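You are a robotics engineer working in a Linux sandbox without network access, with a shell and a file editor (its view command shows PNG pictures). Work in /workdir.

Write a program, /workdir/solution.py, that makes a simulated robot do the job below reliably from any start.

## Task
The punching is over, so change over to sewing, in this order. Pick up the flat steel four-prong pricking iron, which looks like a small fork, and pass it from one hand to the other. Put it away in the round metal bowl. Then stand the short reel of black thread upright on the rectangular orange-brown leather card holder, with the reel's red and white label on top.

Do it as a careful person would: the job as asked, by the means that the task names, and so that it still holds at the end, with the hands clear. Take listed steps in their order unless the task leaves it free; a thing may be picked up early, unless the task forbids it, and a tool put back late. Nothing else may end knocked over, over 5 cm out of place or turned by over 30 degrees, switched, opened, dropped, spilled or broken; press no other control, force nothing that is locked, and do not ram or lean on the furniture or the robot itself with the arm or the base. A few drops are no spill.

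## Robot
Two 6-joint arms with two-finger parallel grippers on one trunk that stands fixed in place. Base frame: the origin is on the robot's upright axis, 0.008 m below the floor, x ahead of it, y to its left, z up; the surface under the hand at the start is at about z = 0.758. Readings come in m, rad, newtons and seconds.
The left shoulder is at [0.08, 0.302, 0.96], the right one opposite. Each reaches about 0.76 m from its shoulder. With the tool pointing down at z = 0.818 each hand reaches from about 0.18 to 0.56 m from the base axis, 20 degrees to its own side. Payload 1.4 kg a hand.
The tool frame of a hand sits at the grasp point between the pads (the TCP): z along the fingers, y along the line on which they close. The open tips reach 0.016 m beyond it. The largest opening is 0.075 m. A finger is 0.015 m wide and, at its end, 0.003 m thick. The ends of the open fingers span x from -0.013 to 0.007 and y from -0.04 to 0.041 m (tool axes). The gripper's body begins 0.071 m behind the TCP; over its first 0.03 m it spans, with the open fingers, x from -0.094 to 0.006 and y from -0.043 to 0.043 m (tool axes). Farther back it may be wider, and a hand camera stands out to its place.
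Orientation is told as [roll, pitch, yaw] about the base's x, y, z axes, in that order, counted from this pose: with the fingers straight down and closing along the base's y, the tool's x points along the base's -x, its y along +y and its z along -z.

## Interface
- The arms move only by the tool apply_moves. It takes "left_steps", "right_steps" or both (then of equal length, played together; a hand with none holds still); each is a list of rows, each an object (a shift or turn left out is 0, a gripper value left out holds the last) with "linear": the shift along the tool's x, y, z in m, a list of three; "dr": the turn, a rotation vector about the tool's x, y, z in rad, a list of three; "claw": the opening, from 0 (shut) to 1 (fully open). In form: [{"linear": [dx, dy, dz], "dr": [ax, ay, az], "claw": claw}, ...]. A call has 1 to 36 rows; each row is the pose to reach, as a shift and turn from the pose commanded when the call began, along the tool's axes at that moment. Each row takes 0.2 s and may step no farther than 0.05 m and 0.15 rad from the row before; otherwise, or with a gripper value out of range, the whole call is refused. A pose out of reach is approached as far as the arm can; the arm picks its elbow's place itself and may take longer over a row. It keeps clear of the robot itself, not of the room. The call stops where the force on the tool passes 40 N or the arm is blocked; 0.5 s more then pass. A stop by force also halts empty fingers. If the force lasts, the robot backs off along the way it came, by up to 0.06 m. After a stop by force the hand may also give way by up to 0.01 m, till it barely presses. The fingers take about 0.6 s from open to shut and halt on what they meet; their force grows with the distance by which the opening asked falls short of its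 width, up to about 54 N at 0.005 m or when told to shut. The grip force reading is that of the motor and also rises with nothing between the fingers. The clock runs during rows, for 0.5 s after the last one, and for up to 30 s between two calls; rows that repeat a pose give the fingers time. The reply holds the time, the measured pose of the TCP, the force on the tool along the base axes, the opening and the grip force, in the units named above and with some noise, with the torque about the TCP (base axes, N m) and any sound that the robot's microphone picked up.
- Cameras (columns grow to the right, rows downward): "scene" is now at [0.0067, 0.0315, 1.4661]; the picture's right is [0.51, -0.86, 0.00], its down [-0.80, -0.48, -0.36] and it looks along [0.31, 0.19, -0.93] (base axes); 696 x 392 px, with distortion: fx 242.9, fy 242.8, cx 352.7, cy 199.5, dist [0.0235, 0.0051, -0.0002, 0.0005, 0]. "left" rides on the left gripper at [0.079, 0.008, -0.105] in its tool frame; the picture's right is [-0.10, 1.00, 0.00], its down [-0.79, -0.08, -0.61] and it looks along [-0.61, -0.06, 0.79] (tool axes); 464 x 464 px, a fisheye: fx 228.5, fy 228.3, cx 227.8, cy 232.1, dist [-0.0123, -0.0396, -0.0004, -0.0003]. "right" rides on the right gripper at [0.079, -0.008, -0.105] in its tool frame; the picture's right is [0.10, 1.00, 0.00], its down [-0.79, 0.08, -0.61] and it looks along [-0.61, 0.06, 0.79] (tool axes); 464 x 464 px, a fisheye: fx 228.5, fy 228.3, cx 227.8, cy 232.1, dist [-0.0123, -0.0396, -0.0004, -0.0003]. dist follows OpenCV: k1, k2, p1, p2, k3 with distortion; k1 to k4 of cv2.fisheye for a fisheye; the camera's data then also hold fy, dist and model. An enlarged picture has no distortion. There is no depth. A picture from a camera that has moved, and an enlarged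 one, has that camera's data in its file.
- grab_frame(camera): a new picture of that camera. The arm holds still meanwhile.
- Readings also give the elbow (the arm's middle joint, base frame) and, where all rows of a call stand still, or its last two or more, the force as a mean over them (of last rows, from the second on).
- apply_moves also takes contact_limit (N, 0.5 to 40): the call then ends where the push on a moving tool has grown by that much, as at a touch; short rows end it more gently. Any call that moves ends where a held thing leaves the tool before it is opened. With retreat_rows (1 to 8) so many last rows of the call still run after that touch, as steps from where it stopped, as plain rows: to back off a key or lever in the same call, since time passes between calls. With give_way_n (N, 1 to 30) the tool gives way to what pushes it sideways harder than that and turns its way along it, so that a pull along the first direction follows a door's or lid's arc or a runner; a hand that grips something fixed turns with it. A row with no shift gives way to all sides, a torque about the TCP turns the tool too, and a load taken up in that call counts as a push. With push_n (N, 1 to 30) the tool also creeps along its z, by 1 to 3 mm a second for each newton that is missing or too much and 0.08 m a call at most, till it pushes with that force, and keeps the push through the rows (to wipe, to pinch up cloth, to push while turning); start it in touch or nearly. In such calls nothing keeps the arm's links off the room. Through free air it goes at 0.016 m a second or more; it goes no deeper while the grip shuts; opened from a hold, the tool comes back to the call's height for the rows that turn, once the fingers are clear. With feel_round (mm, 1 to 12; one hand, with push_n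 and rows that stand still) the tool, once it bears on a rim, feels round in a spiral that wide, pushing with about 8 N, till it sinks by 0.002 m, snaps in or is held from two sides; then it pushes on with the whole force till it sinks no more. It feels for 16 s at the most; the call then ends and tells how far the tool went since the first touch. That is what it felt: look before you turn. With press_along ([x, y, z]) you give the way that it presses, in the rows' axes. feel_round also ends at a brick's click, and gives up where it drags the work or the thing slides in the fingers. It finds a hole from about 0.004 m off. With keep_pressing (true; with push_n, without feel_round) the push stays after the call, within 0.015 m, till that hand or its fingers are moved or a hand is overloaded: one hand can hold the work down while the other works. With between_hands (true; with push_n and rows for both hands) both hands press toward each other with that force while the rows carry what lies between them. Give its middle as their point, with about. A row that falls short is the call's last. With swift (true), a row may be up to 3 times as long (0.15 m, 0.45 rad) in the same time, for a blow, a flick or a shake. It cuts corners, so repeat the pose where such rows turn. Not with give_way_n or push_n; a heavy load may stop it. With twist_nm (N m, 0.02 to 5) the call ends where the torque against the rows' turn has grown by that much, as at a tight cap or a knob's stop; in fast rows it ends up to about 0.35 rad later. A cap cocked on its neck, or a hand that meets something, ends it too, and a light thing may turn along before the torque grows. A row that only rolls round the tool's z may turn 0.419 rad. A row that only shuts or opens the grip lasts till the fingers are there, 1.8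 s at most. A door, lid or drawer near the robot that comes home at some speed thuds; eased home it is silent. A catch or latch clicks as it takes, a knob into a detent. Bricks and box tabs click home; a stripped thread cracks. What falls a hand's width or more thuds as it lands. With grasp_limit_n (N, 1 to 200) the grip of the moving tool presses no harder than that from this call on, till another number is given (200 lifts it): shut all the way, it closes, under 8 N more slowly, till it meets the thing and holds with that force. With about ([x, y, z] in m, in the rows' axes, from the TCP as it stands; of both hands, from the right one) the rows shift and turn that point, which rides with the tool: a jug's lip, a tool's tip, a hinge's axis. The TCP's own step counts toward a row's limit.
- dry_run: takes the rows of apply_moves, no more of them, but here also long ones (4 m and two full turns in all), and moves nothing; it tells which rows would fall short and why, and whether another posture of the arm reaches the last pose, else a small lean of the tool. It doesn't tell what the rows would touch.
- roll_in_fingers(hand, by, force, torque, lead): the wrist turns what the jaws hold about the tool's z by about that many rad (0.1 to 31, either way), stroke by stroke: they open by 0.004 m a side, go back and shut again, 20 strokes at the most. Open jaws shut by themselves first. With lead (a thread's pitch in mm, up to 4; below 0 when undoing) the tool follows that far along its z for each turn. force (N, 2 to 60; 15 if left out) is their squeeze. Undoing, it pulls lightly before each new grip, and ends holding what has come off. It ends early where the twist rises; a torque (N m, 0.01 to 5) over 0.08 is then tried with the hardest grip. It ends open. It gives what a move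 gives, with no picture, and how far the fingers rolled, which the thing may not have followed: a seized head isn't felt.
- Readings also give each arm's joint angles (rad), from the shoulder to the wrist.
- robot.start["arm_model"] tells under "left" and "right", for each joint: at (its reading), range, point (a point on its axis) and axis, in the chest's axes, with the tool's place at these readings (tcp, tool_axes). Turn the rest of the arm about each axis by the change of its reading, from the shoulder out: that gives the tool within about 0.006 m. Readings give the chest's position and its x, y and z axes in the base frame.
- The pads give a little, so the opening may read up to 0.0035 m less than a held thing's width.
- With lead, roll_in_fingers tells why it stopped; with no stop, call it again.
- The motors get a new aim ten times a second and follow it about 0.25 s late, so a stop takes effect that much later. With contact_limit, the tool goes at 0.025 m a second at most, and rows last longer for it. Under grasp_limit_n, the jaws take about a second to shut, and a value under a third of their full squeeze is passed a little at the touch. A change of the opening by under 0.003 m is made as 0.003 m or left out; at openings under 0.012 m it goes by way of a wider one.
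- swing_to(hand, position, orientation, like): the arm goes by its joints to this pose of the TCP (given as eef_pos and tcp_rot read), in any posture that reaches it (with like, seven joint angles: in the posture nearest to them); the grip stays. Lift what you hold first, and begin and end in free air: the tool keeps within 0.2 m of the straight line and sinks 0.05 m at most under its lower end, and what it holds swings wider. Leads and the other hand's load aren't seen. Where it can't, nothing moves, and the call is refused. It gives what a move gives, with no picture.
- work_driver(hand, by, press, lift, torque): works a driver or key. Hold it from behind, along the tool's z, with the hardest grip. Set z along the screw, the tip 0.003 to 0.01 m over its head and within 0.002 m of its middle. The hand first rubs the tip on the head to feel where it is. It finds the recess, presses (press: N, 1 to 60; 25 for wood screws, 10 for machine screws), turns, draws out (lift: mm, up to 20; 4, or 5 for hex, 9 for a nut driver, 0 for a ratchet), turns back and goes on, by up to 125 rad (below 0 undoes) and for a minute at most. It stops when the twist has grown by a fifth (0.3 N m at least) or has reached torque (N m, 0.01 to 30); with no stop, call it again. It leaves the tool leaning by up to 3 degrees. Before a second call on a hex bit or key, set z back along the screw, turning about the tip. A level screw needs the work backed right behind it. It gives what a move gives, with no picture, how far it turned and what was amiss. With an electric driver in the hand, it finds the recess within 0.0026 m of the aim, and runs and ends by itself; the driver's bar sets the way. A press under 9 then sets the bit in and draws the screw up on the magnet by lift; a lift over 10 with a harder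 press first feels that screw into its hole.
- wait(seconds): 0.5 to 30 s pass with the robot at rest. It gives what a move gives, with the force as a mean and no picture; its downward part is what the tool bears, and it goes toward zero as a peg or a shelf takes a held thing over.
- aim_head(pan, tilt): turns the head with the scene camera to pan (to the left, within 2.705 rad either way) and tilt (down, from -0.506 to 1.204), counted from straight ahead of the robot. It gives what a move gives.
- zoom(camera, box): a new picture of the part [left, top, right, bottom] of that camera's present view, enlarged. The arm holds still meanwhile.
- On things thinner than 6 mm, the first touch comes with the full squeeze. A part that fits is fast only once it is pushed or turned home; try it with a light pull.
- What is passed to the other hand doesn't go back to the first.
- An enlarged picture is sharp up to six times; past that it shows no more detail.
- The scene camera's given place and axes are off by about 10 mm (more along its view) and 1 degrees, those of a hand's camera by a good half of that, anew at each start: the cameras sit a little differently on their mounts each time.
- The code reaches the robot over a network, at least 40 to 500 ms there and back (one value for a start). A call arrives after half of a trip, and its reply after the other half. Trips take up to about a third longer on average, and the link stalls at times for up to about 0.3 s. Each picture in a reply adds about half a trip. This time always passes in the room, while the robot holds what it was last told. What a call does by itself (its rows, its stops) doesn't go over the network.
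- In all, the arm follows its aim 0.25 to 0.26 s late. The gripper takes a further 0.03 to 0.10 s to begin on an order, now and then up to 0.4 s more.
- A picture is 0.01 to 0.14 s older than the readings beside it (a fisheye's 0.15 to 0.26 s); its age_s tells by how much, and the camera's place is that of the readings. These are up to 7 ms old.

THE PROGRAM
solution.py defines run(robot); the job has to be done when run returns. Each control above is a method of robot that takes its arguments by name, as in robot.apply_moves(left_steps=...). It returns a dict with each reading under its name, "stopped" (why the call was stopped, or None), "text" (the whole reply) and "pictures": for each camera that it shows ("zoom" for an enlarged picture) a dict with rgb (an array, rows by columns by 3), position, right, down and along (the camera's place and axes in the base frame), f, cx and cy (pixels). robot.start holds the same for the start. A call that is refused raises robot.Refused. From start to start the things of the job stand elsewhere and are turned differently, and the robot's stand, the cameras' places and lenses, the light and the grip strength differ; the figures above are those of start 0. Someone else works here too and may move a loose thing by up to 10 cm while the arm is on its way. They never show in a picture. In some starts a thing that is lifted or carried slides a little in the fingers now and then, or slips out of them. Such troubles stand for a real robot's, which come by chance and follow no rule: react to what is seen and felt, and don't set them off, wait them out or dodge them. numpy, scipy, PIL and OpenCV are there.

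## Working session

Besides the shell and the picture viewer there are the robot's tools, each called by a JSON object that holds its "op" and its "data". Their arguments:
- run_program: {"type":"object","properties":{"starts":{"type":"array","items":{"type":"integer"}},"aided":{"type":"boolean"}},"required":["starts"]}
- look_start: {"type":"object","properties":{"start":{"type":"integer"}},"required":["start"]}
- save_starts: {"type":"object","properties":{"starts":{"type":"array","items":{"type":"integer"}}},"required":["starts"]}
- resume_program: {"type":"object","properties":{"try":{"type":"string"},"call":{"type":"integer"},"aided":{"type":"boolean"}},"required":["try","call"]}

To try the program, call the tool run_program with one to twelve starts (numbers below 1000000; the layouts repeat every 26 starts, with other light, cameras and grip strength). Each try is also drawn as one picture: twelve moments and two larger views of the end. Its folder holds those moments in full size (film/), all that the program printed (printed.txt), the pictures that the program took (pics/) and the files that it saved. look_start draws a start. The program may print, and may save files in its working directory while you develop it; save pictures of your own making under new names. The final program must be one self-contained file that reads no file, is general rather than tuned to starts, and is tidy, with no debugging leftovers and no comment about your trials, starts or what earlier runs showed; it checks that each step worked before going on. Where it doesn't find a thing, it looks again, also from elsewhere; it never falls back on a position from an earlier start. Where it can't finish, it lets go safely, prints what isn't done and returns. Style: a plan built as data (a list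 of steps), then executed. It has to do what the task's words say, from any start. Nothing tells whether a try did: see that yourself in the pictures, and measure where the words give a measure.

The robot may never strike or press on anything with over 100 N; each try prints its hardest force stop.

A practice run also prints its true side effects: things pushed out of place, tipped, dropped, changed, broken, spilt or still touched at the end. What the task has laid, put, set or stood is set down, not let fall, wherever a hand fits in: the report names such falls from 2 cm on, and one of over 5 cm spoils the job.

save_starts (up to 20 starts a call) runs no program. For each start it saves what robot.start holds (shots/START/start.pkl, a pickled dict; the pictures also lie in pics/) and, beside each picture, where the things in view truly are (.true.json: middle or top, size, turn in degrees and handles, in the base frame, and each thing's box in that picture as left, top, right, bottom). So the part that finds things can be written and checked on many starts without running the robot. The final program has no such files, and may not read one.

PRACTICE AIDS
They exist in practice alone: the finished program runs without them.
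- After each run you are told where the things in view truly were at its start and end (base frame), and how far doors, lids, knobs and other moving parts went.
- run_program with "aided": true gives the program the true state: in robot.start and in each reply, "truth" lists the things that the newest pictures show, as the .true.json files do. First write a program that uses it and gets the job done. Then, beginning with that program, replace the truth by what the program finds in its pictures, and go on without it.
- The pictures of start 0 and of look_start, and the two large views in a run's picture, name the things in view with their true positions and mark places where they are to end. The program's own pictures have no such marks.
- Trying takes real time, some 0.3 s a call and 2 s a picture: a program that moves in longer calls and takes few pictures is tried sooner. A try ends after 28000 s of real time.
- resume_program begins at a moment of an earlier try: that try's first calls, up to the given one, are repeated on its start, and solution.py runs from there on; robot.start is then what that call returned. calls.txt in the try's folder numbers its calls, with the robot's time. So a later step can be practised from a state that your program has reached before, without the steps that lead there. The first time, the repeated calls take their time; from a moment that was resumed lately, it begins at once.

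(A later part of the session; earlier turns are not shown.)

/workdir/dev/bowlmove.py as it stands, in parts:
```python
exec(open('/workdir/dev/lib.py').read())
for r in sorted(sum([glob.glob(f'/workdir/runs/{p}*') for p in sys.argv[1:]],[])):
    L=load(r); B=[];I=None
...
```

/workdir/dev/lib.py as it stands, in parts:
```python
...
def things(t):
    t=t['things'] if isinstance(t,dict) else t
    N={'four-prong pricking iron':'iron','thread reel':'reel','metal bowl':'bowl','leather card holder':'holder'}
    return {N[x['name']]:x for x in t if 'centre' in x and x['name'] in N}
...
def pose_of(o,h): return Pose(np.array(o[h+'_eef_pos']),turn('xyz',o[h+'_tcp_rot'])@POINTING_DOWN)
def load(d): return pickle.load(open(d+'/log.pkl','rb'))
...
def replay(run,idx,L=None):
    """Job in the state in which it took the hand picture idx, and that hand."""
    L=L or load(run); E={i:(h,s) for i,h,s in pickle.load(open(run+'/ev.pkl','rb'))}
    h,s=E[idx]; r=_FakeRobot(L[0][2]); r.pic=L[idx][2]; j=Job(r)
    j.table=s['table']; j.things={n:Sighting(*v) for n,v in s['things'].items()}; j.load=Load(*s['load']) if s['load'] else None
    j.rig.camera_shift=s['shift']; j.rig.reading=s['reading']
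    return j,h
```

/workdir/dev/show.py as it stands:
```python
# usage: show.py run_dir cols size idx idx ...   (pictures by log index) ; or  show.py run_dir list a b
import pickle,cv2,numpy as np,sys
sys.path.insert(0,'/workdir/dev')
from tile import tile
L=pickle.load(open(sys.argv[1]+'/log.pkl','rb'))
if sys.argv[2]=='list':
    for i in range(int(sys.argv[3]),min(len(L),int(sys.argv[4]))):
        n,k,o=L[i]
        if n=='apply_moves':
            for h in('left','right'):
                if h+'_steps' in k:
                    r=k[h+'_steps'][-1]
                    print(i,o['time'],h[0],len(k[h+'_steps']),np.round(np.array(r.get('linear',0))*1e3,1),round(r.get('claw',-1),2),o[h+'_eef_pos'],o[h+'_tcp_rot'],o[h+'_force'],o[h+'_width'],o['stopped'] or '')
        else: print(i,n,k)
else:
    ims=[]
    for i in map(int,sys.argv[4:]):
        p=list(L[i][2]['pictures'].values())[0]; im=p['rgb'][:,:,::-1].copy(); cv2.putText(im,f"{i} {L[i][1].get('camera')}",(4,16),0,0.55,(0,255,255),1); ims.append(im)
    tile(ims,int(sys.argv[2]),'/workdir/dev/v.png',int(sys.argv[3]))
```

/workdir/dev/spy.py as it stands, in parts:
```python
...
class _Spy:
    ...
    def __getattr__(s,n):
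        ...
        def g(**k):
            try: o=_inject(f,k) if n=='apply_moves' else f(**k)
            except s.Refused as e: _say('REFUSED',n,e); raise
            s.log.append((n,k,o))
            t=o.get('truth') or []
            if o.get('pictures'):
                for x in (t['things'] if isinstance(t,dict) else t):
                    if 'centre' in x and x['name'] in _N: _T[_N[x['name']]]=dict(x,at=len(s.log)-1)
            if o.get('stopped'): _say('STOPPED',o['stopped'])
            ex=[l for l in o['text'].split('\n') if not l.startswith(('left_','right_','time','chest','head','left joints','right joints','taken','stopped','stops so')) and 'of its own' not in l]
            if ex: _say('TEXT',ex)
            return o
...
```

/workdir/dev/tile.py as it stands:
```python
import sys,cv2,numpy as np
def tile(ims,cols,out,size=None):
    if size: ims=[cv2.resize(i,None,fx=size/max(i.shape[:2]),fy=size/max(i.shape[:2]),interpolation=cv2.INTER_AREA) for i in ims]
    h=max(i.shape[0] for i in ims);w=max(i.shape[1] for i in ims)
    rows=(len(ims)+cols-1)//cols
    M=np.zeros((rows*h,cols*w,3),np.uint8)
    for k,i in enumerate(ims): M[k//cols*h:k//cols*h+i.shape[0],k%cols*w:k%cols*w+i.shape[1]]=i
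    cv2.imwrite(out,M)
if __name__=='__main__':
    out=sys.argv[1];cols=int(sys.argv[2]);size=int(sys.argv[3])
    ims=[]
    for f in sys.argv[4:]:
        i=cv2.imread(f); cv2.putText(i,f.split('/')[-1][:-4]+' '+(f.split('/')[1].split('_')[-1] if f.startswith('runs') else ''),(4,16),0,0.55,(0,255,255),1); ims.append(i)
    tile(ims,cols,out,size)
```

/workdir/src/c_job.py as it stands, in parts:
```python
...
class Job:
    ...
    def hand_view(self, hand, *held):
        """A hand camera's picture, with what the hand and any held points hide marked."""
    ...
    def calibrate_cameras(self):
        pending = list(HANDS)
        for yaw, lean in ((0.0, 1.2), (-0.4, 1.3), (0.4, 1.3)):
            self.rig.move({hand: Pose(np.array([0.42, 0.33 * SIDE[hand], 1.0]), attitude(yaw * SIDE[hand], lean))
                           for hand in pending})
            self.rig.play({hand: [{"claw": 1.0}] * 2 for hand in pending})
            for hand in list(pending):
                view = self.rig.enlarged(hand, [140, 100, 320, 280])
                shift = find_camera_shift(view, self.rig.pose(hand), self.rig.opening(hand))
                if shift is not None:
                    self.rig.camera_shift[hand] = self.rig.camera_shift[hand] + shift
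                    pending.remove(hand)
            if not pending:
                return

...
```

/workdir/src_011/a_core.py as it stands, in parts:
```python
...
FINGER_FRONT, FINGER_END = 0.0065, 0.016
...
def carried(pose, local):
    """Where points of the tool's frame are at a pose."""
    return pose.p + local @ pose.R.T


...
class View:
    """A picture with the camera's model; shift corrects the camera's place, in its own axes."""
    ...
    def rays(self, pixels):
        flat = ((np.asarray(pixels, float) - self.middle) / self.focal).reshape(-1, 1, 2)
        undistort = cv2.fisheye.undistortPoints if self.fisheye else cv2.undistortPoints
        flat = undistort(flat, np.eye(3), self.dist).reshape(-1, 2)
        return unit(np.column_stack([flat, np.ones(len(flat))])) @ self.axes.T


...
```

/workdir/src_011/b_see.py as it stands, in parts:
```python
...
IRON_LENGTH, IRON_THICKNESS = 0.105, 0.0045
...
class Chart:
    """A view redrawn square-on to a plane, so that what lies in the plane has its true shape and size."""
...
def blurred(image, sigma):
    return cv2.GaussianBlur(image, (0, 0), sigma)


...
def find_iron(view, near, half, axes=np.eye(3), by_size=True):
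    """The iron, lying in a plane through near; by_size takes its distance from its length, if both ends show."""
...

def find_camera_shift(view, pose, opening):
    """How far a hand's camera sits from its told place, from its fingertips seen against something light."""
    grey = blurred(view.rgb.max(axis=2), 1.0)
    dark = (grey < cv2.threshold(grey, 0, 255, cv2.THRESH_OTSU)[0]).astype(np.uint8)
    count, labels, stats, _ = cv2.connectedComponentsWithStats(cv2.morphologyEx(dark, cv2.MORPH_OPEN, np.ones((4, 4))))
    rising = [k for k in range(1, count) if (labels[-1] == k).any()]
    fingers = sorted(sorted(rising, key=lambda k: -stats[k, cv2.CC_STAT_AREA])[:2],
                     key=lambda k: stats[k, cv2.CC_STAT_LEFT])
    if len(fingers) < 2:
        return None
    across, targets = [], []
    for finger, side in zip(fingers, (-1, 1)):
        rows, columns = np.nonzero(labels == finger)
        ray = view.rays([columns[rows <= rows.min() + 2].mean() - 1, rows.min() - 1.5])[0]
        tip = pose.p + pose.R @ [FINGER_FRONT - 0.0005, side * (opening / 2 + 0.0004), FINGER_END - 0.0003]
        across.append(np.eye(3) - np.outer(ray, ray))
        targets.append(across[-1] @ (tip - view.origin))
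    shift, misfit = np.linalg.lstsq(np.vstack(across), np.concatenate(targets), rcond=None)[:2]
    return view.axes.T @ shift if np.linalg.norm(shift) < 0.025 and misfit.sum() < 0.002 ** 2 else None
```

```bash
cd /workdir && python3 dev/show.py runs/013_start58 list 1 11; python3 dev/show.py runs/013_start58 4 420 3 4 7 10;  grep -h "^\[[0-9]*\] {left" runs/01[0123]*/trace.txt | tr '\n' ' '
```

```text
1 3.7 l 15 [-107.1  210.1   -7.5] -1 [0.4196, 0.3301, 1.0017] [-0.01, -1.199, 0.011] [4.3, -1.4, 2.2] 0.075 
1 3.7 r 15 [-178.   155.9   17. ] -1 [0.4204, -0.3312, 1.0031] [-0.01, -1.204, 0.016] [-0.6, -1.3, 2.1] 0.075 
2 4.9 l 2 0.0 1.0 [0.4195, 0.3301, 1.0015] [-0.01, -1.199, 0.013] [1.5, -1.3, 0.5] 0.075 
2 4.9 r 2 0.0 1.0 [0.4203, -0.3312, 1.0031] [-0.01, -1.204, 0.016] [-0.8, -1.1, 1.8] 0.075 
3 zoom {'camera': 'left', 'box': [140, 100, 320, 280]}
4 zoom {'camera': 'right', 'box': [140, 100, 320, 280]}
5 8.7 r 9 [3.  1.2 0.8] -1 [0.4166, -0.3262, 0.9938] [0.044, -1.287, 0.351] [-2.8, 2.9, -0.6] 0.075 
6 10.0 r 2 0.0 1.0 [0.4166, -0.3262, 0.9938] [0.045, -1.287, 0.351] [-2.1, 2.5, -0.5] 0.075 
7 zoom {'camera': 'right', 'box': [140, 100, 320, 280]}
8 13.9 r 13 [-6.5 -4.7 -0.1] -1 [0.4213, -0.3332, 1.0015] [-0.01, -1.311, -0.386] [-4.5, -2.2, -1.4] 0.075 
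9 15.1 r 2 0.0 1.0 [0.4213, -0.3333, 1.0016] [-0.01, -1.311, -0.386] [-3.0, -1.6, -2.6] 0.075 
10 zoom {'camera': 'right', 'box': [140, 100, 320, 280]}
[4] {left: [-3.9, 6.6, 13.1], right: [1.3, -0.3, -4.7]} [4] {left: [-4.4, -2.4, 12.6], right: [3.3, -1.4, 3.3]} [4] {left: [-2.7, -4.8, -5.1], right: [1.8, -1.0, 5.5]} [4] {left: [0.6, 1.4, 6.0], right: [3.6, -1.2, 9.7]} [4] {left: [-2.5, 4.7, -6.8], right: [3.2, 7.4, 1.8]} [4] {left: [4.0, -4.8, 0.7], right: [2.1, -0.2, 4.1]} [4] {left: [-2.8, -2.2, -2.6], right: [1.8, 0.6, 2.7]} [4] {left: [-0.0, -2.6, 1.7], right: [1.4, 7.7, 16.9]} [4] {left: [0.3, 5.5, 5.6], right: [0.9, 5.4, 0.0]} [4] {left: [-5.4, 3.7, 10.9], right: [-0.5, 0.9, 4.9]} [4] {left: [1.1, -3.9, 11.1], right: [4.8, -4.6, 9.3]} [4] {left: [0.5, -0.0, -2.7], right: [-2.8, -5.6, 5.7]} [4] {left: [-2.7, -4.8, -5.1], right: [1.8, -1.0, 5.5]} [4] {left: [-5.7, -1.4, 1.0], right: [4.8, 5.1, 7.2]} [4] {left: [0.6, 1.4, 6.0], right: [3.6, -1.2, 9.7]} [4] {left: [-0.7, -3.6, 16.7], right: [4.8, -0.9, 1.1]} [4] {left: [2.4, -1.2, 12.0], right: [4.0, -1.7, 14.3]} [4] {left: [-2.4, 4.4, -6.7], right: [3.2, 7.2, 1.6]} [4] {left: [2.4, -1.8, 0.5], right: [-5.7, -6.9, 14.7]} [4] {left: [-4.3, -7.5, 12.8], right: [0.9, 2.0, 0.1]} [4] {left: [-2.6, 6.0, -1.8], right: [-0.3, -4.5, 9.8]} [4] {left: [-5.8, 6.5, 1.1], right: [-2.2, -6.8, 5.1]} [4] {left: [-0.1, -1.7, 14.7], right: [3.2, -0.6, -0.2]} [7] {left: [-2.3, 3.4, 12.0], right: [-3.3, -3.5, -4.6]} [4] {left: [0.8, -3.4, 9.7], right: [2.0, -3.3, 3.4]} [4] {left: [1.8, 4.6, 9.1], right: [1.6, -0.8, 3.0]} [4] {left: [-0.2, -8.8, -2.7], right: [2.3, -5.0, 12.6]} [4] {left: [2.0, -2.7, 9.1], right: [1.8, -3.4, 7.1]} [4] {left: [-7.7, -2.7, 5.8], right: [-3.8, -5.9, 10.7]} [7] {left: [-1.6, -3.9, 3.0], right: [-1.1, 2.2, 5.0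]} [4] {left: [-1.4, -2.4, 9.5], right: [1.7, 6.0, 11.5]} [7] {left: [-6.8, 5.2, 4.9], right: [1.8, 2.6, -0.4]} [4] {left: [0.1, 4.5, 3.8], right: [-1.1, -4.4, 1.9]} [7] {left: [0.9, -7.0, 2.2], right: [1.9, -3.2, 11.0]} [4] {left: [-3.1, 0.3, -1.5], right: [3.5, -3.1, 2.7]} [4] {left: [-4.4, -2.1, 1.0], right: [0.1, -2.4, 6.1]} [4] {left: [-5.6, -1.7, 2.7], right: [-4.8, -5.7, 6.2]} [4] {left: [-1.2, -1.8, 10.5], right: [4.8, -6.1, -5.1]} [7] {left: [-0.7, -9.2, 8.6], right: [1.9, -1.9, 11.4]} [7] {left: [-3.2, 0.7, 3.4], right: [-2.2, 2.1, 16.1]} [7] {left: [-0.9, -4.9, 1.7], right: [1.0, -2.3, 15.0]} [4] {left: [0.5, -1.4, 0.8], right: [-4.0, 0.1, 4.6]} [4] {left: [-4.6, -0.5, -3.9], right: [6.5, -0.3, 8.1]} [4] {left: [-1.3, -3.9, 6.3], right: [0.7, 1.4, 3.1]} [4] {left: [1.1, -1.9, 9.1], right: [-5.8, 4.3, 0.3]} [10] {left: [-3.4, 4.1, 3.6], right: [0.0, 0.0, 0.0]} [4] {left: [-4.5, -2.9, 8.9], right: [-2.4, 5.7, -0.5]} [7] {left: [3.1, -1.9, -2.6], right: [8.6, 0.6, 15.0]} 
```

View /workdir/dev/v.png

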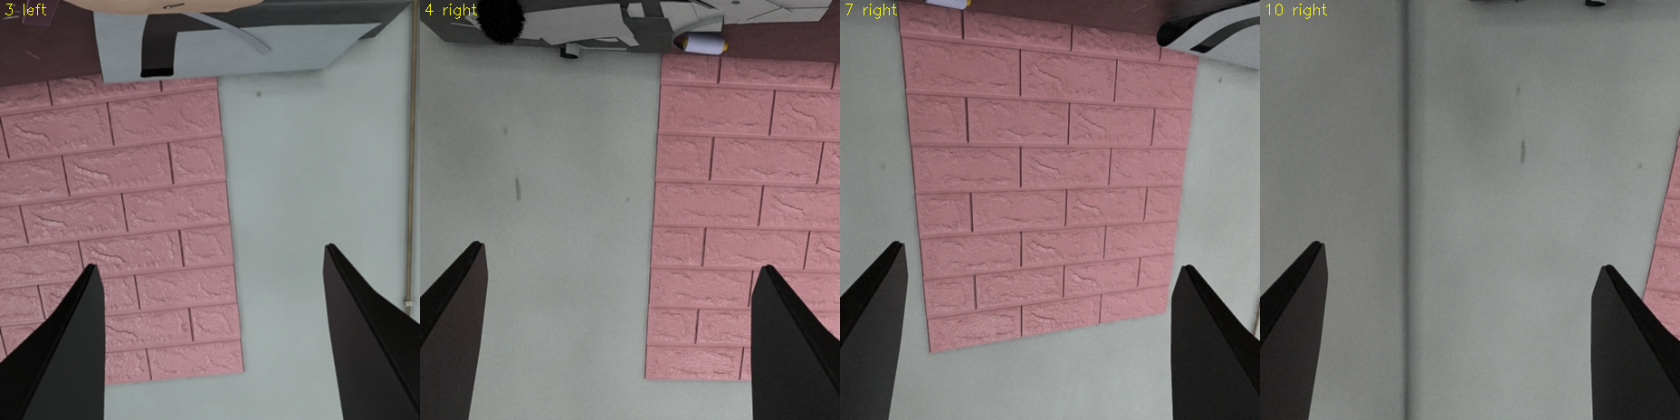

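```bash
cd /workdir && cat > dev/cal.py <<'E'
exec(open('/workdir/dev/lib.py').read())
V={}
def prof(fr,ev,arg):
    if ev=='return' and fr.f_code.co_name=='find_camera_shift': V.clear(); V.update(fr.f_locals)
ims=[]
for r in sorted(sum([glob.glob(f'/workdir/runs/{p}*') for p in sys.argv[1:]],[])):
    f=r+'/cal.pkl'
    try: L=pickle.load(open(f,'rb'))
    except Exception: L=load(r)[:12]; pickle.dump(L,open(f,'wb'))
    rd=None;out=[]
    for i,(n,k,o) in enumerate(L):
        if n=='apply_moves': rd=o
        if n=='zoom' and k['camera']!='scene':
            h=k['camera']; v=View(o['pictures']['zoom'])
            sys.setprofile(prof); s=find_camera_shift(v,pose_of(rd,h),rd[h+'_width']); sys.setprofile(None)
            if s is None or np.linalg.norm(s)>.017 or np.sqrt(V['misfit'].sum())>.0015:
                print(r[-11:],h,i,'REJ' if s is None else 'ok',(v.axes.T@V['shift']*1e3) if 'shift' in V else None,np.sqrt(V['misfit'])*1e3 if 'misfit' in V else None)
                if s is None: im=v.rgb[...,::-1].copy(); im[V['dark']>0,2]=150; cv2.putText(im,r[-7:]+h,(5,30),0,1,(0,255,255),2); ims.append(im)
if ims: tile(ims,6,'/workdir/dev/v.png',280)
E
python3 dev/cal.py 010 011 012 013
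```

```text
/010_start5 right 4 ok [ 1.4  7.7 16.9] [0.2]
011_start15 left 3 ok [-0.7 -3.6 16.7] [0.1]
011_start18 right 4 ok [-5.7 -6.9 14.7] [0.5]
011_start24 left 3 REJ [-7.3  3.8 32.5] [5.]
012_start42 right 4 REJ [ 6.1  9.5 57.8] [21.3]
012_start44 left 3 REJ [-11.9   3.5  27.1] [1.8]
012_start46 left 3 REJ [-7.9 -1.  99.4] [49.8]
013_start51 right 4 REJ [ 4.   9.1 73.6] [30.8]
013_start52 right 4 REJ [-0.4 12.1 69.5] [30.1]
013_start53 right 4 REJ [-9.8  4.5 80.4] [44.5]
013_start58 right 4 REJ [ 0.9  1.  27.6] [0.1]
013_start58 right 7 REJ [ 0.9  1.6 27.6] [0.2]
013_start58 right 10 REJ [ 0.5  0.9 27.4] [0.2]
013_start66 right 4 REJ [ 3.6 11.5 69.1] [33.4]
013_start66 right 7 ok [ 8.6  0.6 15. ] [0.1]
```

View /workdir/dev/v.png

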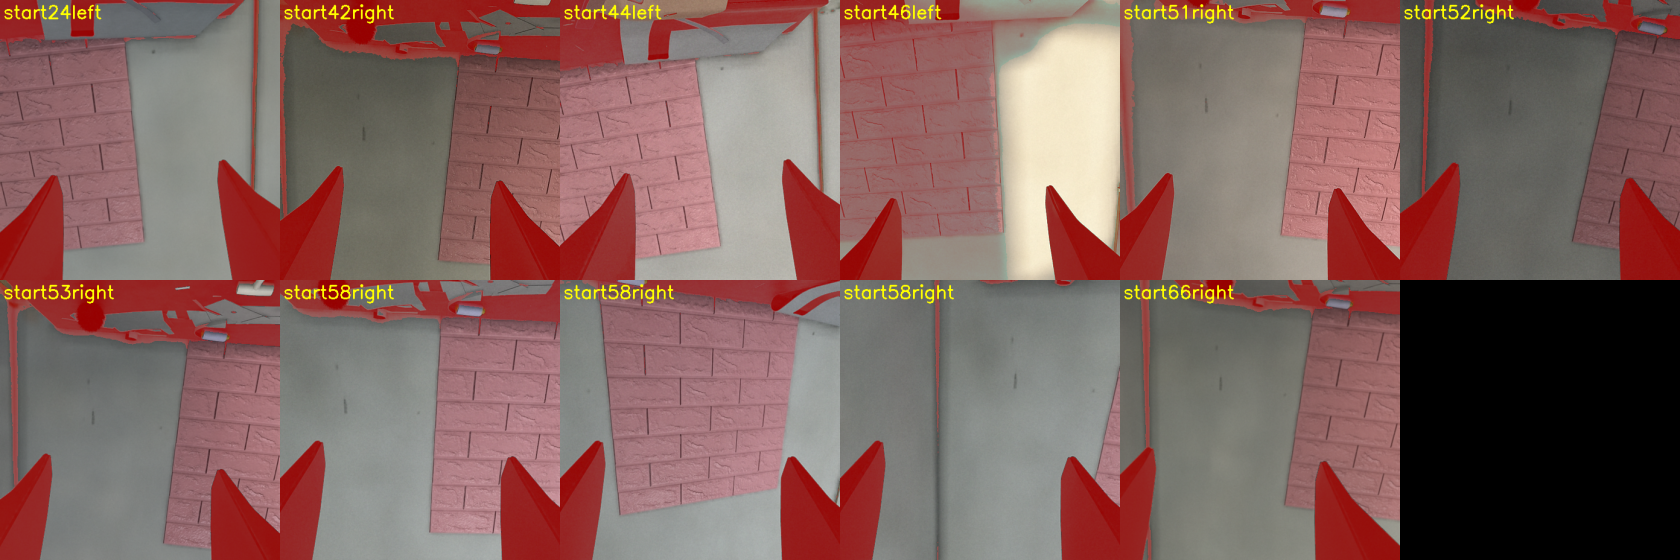

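```bash
cd /workdir && python3 - <<'E'
p='src/b_see.py'; s=open(p).read()
i=s.index('def find_camera_shift')
s=s[:i]+'''def peaks_from_below(dark):
    """The top pixels of the two largest shapes that rise from a picture's lower edge, from left to right."""
    count, labels = cv2.connectedComponents(cv2.morphologyEx(dark.astype(np.uint8), cv2.MORPH_OPEN, np.ones((4, 4))))
    shapes = [np.nonzero(labels == k) for k in range(1, count) if (labels[-1] == k).any()]
    return sorted((columns[rows <= rows.min() + 2].mean() - 1, rows.min() - 1.5)
                  for rows, columns in sorted(shapes, key=lambda shape: len(shape[0]))[-2:])


def find_camera_shift(view, pose, opening):
    """How far a hand's camera sits from its told place, from its fingertips seen against something light."""
    grey = blurred(view.rgb.max(axis=2), 1.0)
    tips = carried(pose, np.array([[FINGER_FRONT - 0.0005, side * (opening / 2 + 0.0004), FINGER_END - 0.0003]
                                   for side in (-1, 1)]))
    for level in cv2.threshold(grey, 0, 255, cv2.THRESH_OTSU)[0] * np.array([1.0, 0.75, 0.55, 0.4]):
        peaks = peaks_from_below(grey < level)
        if len(peaks) == 2:
            across = [np.eye(3) - np.outer(ray, ray) for ray in view.rays(peaks)]
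            targets = np.concatenate([a @ (tip - view.origin) for a, tip in zip(across, tips)])
            shift, misfit = np.linalg.lstsq(np.vstack(across), targets, rcond=None)[:2]
            if np.linalg.norm(shift) < 0.04 and misfit.sum() < 0.0008 ** 2:
                return view.axes.T @ shift
    return None
'''
open(p,'w').write(s)
E
sed -i "s/im\[V\['dark'\]>0,2\]=150; //" dev/cal.py; sed -i 's/>.0015:/>.0005 or i>4 or len(L)>7 and L[7][1].get("camera") in HANDS:/' dev/cal.py; python3 dev/cal.py 010 011 012 013; sed -n '/== pass_iron/,/== stow/p' runs/013_start50/trace.txt | grep -v glance | cut -c1-330 | head -30
```

```text
010_start10 left 3 ok [-3.9  6.6 13.1] [0.5]
010_start17 right 4 ok [3.2 7.4 1.8] [0.6]
/010_start5 right 4 ok [ 1.4  7.7 16.9] [0.2]
/010_start6 right 4 ok [0.9 5.4 0. ] [0.6]
011_start15 left 3 ok [-0.7 -3.6 16.7] [0.1]
011_start17 right 4 ok [3.2 7.2 1.6] [0.6]
011_start18 right 4 ok [-5.7 -6.9 14.7] [0.5]
011_start24 left 3 ok [-2.3  2.9 12.1] [0.1]
011_start24 right 4 ok [-3.3 -3.5 -4.6] [0.1]
011_start24 left 7 ok [-2.3  3.4 12. ] [0.1]
012_start25 left 3 ok [ 0.8 -3.4  9.7] [0.6]
012_start26 left 3 ok [1.8 4.5 9. ] [0.7]
012_start40 right 4 ok [ 1.8 -3.4  7.1] [0.7]
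012_start41 left 3 REJ [-7.7 -3.3  6.3] [1.]
012_start42 left 3 ok [-1.6 -3.9  3. ] [0.3]
012_start42 right 4 ok [-1.   1.9  4.8] [0.2]
012_start42 right 7 ok [-1.1  2.2  5. ] [0.4]
012_start44 left 3 ok [-6.7  4.7  5.1] [0.]
012_start44 right 4 ok [ 1.8  2.6 -0.4] [0.1]
012_start44 left 7 ok [-6.8  5.2  4.9] [0.]
012_start46 left 3 ok [ 0.9 -6.5  2.1] [0.4]
012_start46 right 4 ok [ 1.9 -3.2 11. ] [0.2]
012_start46 left 7 ok [ 0.9 -7.   2.2] [0.]
013_start49 right 4 ok [-4.8 -5.7  6.2] [0.7]
013_start50 right 4 ok [ 4.8 -6.1 -5.1] [0.6]
013_start51 left 3 ok [-0.7 -9.2  8.6] [0.3]
013_start51 right 4 ok [ 1.9 -2.1 11.7] [0.5]
013_start51 right 7 ok [ 1.9 -1.9 11.4] [0.5]
013_start52 left 3 ok [-3.2  0.7  3.4] [0.5]
013_start52 right 4 ok [-2.3  2.1 16. ] [0.1]
013_start52 right 7 ok [-2.2  2.1 16.1] [0.4]
013_start53 left 3 ok [-0.9 -4.9  1.7] [0.4]
013_start53 right 4 ok [ 1.2 -3.1 14.8] [0.2]
013_start53 right 7 ok [ 1.  -2.3 15. ] [0.4]
013_start54 left 3 ok [ 0.5 -1.4  0.8] [0.5]
013_start55 left 3 ok [-4.6 -0.5 -3.9] [0.5]
013_start58 left 3 ok [-3.4  4.1  3.6] [0.1]
013_start58 right 4 ok [ 0.9  1.  27.6] [0.1]
013_start58 right 7 ok [ 0.9  1.6 27.6] [0.2]
013_start58 right 10 ok [ 0.5  0.9 27.4] [0.2]
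013_start66 left 3 ok [ 3.1 -1.9 -2.6] [0.2]
013_start66 right 4 ok [ 8.6  0.1 15.1] [0.1]
013_start66 right 7 ok [ 8.6  0.6 15. ] [0.1]
[24] == pass_iron 37.9
[26] STOPPED practice drop
[26] SETBACK the move was stopped (practice drop)
[26]   end w [0.0401, 0.0] (believe, [247.3, -219.9, 832.7], 88, 0, local, [32.6, -0.0, 13.8]) (true, iron, [0.245, -0.224, 0.834], -99.0, 2, [0.831, 0.837], 24)
[30] == find_things 53.5
[34] survey {iron: ([406.5, 0.6, -11.5], 0.92), bowl: ([-6.3, -1.0, -1.0], 0.8), reel: ([-3.0, -1.2, -1.0], 1.0), holder: ([-4.9, -0.3, -1.0], 1.0)} TRUE {iron: ([0.267, -0.225, 0.76], -82.0, 90), reel: ([0.273, -0.061, 0.769], 84.0, 0)}
[34] == pick_iron 54.7
[49] touch True [664.6, -225.0, 767.1] [-6.6, -0.3, 4.8]
[50] SETBACK the iron is not between the fingers
[56] == find_things 96.9
[60] survey {iron: ([408.5, -0.3, -14.4], 0.91), bowl: ([-4.4, -0.7, -3.9], 0.8), reel: ([-2.1, -1.2, -3.9], 1.0), holder: ([-3.3, -0.5, -3.9], 1.0)} TRUE {iron: ([0.267, -0.225, 0.76], -82.0, 90), reel: ([0.273, -0.061, 0.769], 84.0, 0)}
[60] == pick_iron 98.1
[66]   approach off [0.3, 0.6, -9.3]
[73] touch True [668.1, -223.7, 766.8] [-4.5, -1.2, 6.2]
[74] SETBACK the iron is not between the fingers
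[80] == find_things 138.6
[84] survey {iron: ([410.0, -0.4, -14.7], 0.92), bowl: ([-4.3, -0.6, -4.2], 0.79), reel: ([-1.9, -1.4, -4.2], 1.0), holder: ([-3.1, -0.5, -4.2], 1.0)} TRUE {iron: ([0.267, -0.225, 0.76], -82.0, 90), reel: ([0.273, -0.061, 0.769], 84.0, 0)}
[84] == pick_iron 139.8
[89]   approach off [-2.9, -0.5, -9.2]
[96] touch True [662.2, -223.0, 766.1] [-2.9, -0.2, 6.8]
[97] SETBACK the iron is not between the fingers
[103] == find_things 178.2
[107] survey {iron: ([410.5, -0.6, -15.4], 0.91), bowl: ([-3.9, -0.7, -4.9], 0.79), reel: ([-1.7, -1.6, -4.9], 1.0), holder: ([-2.7, -0.5, -4.9], 1.0)} TRUE {iron: ([0.267, -0.225, 0.76], -82.0, 90), reel: ([0.273, -0.061, 0.769], 84.0, 0)}
[107] == pick_iron 179.3
[119] touch True [661.4, -224.0, 766.9] [-1.1, 0.1, 5.8]
[121] grip right 0.0 -> 0.0089 60.7
[124]   held ([2.2, 0.6, 4.0], 0.96)
[124] == pass_iron 209.6
[133] touch True [330.6, -149.9, 766.0] [-0.6, -0.6, 5.8]
[137] SETBACK the iron needed a better grip and has been set down
```

View /workdir/runs/013_start50/film.png

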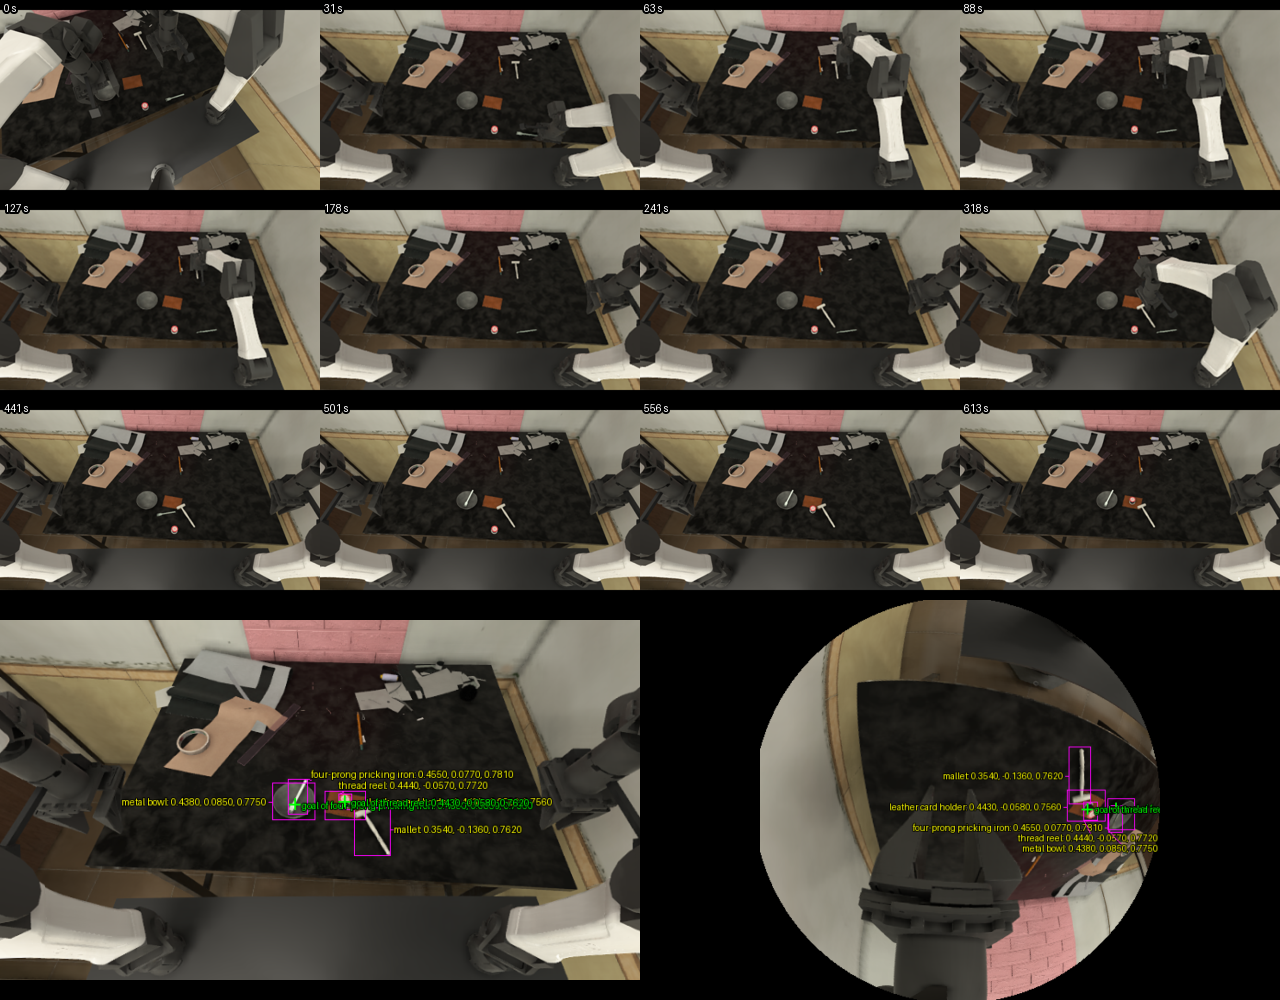

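```bash
cd /workdir && sed -i 's/misfit.sum() < 0.0008 \*\* 2/misfit.sum() < 0.0012 ** 2/' src/b_see.py && grep "glance right iron" runs/013_start50/trace.txt | cut -c1-140 | sed -n '3,6p;15,30p'; cat > dev/x.py <<'E'
exec(open('/workdir/dev/lib.py').read())
run='/workdir/runs/013_start50'; L=load(run); ims=[]
def draw(v,c,tag):
    ch=Chart(v,np.array(c),.1,.0005); im=ch.rgb[...,::-1].astype(np.uint8).copy()
    r=find_iron(v,np.array(c),.1,by_size=False)
    if r:
        for e,col in((-.5,(0,255,0)),(.5,(0,0,255))):
            p=((r.point+e*IRON_LENGTH*r.axis-ch.corner)[:2]/ch.step).astype(int); cv2.circle(im,tuple(map(int,p)),3,col,-1)
    cv2.putText(im,tag+(' %.2f'%r.score if r else ' none'),(5,18),0,.6,(0,255,255)); ims.append(im)
v=View(L[33][2]['pictures']['zoom']); draw(v,[.68,-.225,.76],'mallet'); draw(v,[.267,-.225,.76],'iron on edge')
import re
g=[int(m) for m in re.findall(r'\[(\d+)\] glance right iron',open(run+'/trace.txt').read())]
for i in g[2:5]:
    j,h=replay(run,i,L); draw(j.hand_view(h),j.things['iron'].point,str(i))
for i in [x for x in g if x>137][:3]:
    j,h=replay(run,i,L); draw(j.hand_view(h),j.things['iron'].point,str(i))
tile(ims,4,'/workdir/dev/v.png')
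E
python3 dev/x.py
```

```text
[37] glance right iron (at, [657.9, -224.1, 768.2], local, [21.7, 2.7, 82.9], score, 0.92) (err, [390.9, 0.9, -0.8])
[39] glance right iron (at, [655.3, -225.3, 774.2], local, [43.8, -1.0, 67.3], score, 0.91) (err, [388.3, -0.3, 5.2])
[43] glance right iron (at, [656.7, -225.9, 770.2], local, [24.0, -0.3, 35.1], score, 0.91) (err, [389.7, -0.9, 1.2])
[63] glance right iron (at, [658.3, -223.7, 767.1], local, [18.4, 1.9, 82.1], score, 0.91) (err, [391.3, 1.3, -1.9])
[153] glance right iron (at, [329.7, -142.2, 755.7], local, [106.7, 78.0, 41.1], score, 0.84) (err, [62.7, 82.8, -13.3])
[156] glance right iron (at, [328.9, -149.1, 796.2], local, [16.6, -4.0, 56.0], score, 0.77) (err, [61.9, 75.9, 27.2])
[158] glance right iron (at, [268.4, -238.9, 742.9], local, [110.5, -49.5, 97.1], score, 0.87) (err, [1.4, -13.9, -26.1])
[160] glance right iron (at, [261.5, -225.4, 752.9], local, [49.1, -3.6, 77.9], score, 0.85) (err, [-5.5, -0.4, -16.1])
[163] glance right iron (at, [330.1, -142.1, 752.9], local, [105.6, 79.6, 41.3], score, 0.84) (err, [63.1, 82.9, -16.1])
[174] glance right iron (at, [323.1, -143.4, 788.9], local, [109.9, 65.9, 59.6], score, 0.85) (err, [56.1, 81.6, 19.9])
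[177] glance right iron (at, [265.6, -230.6, 759.4], local, [104.6, -46.9, 124.3], score, 0.86) (err, [-1.4, -5.6, -9.6])
[179] glance right iron (at, [261.3, -226.3, 753.3], local, [37.0, -4.8, 96.9], score, 0.85) (err, [-5.7, -1.3, -15.7])
[182] glance right iron (at, [263.1, -225.9, 753.0], local, [32.6, 2.2, 41.8], score, 0.84) (err, [-3.9, -0.9, -16.0])
```

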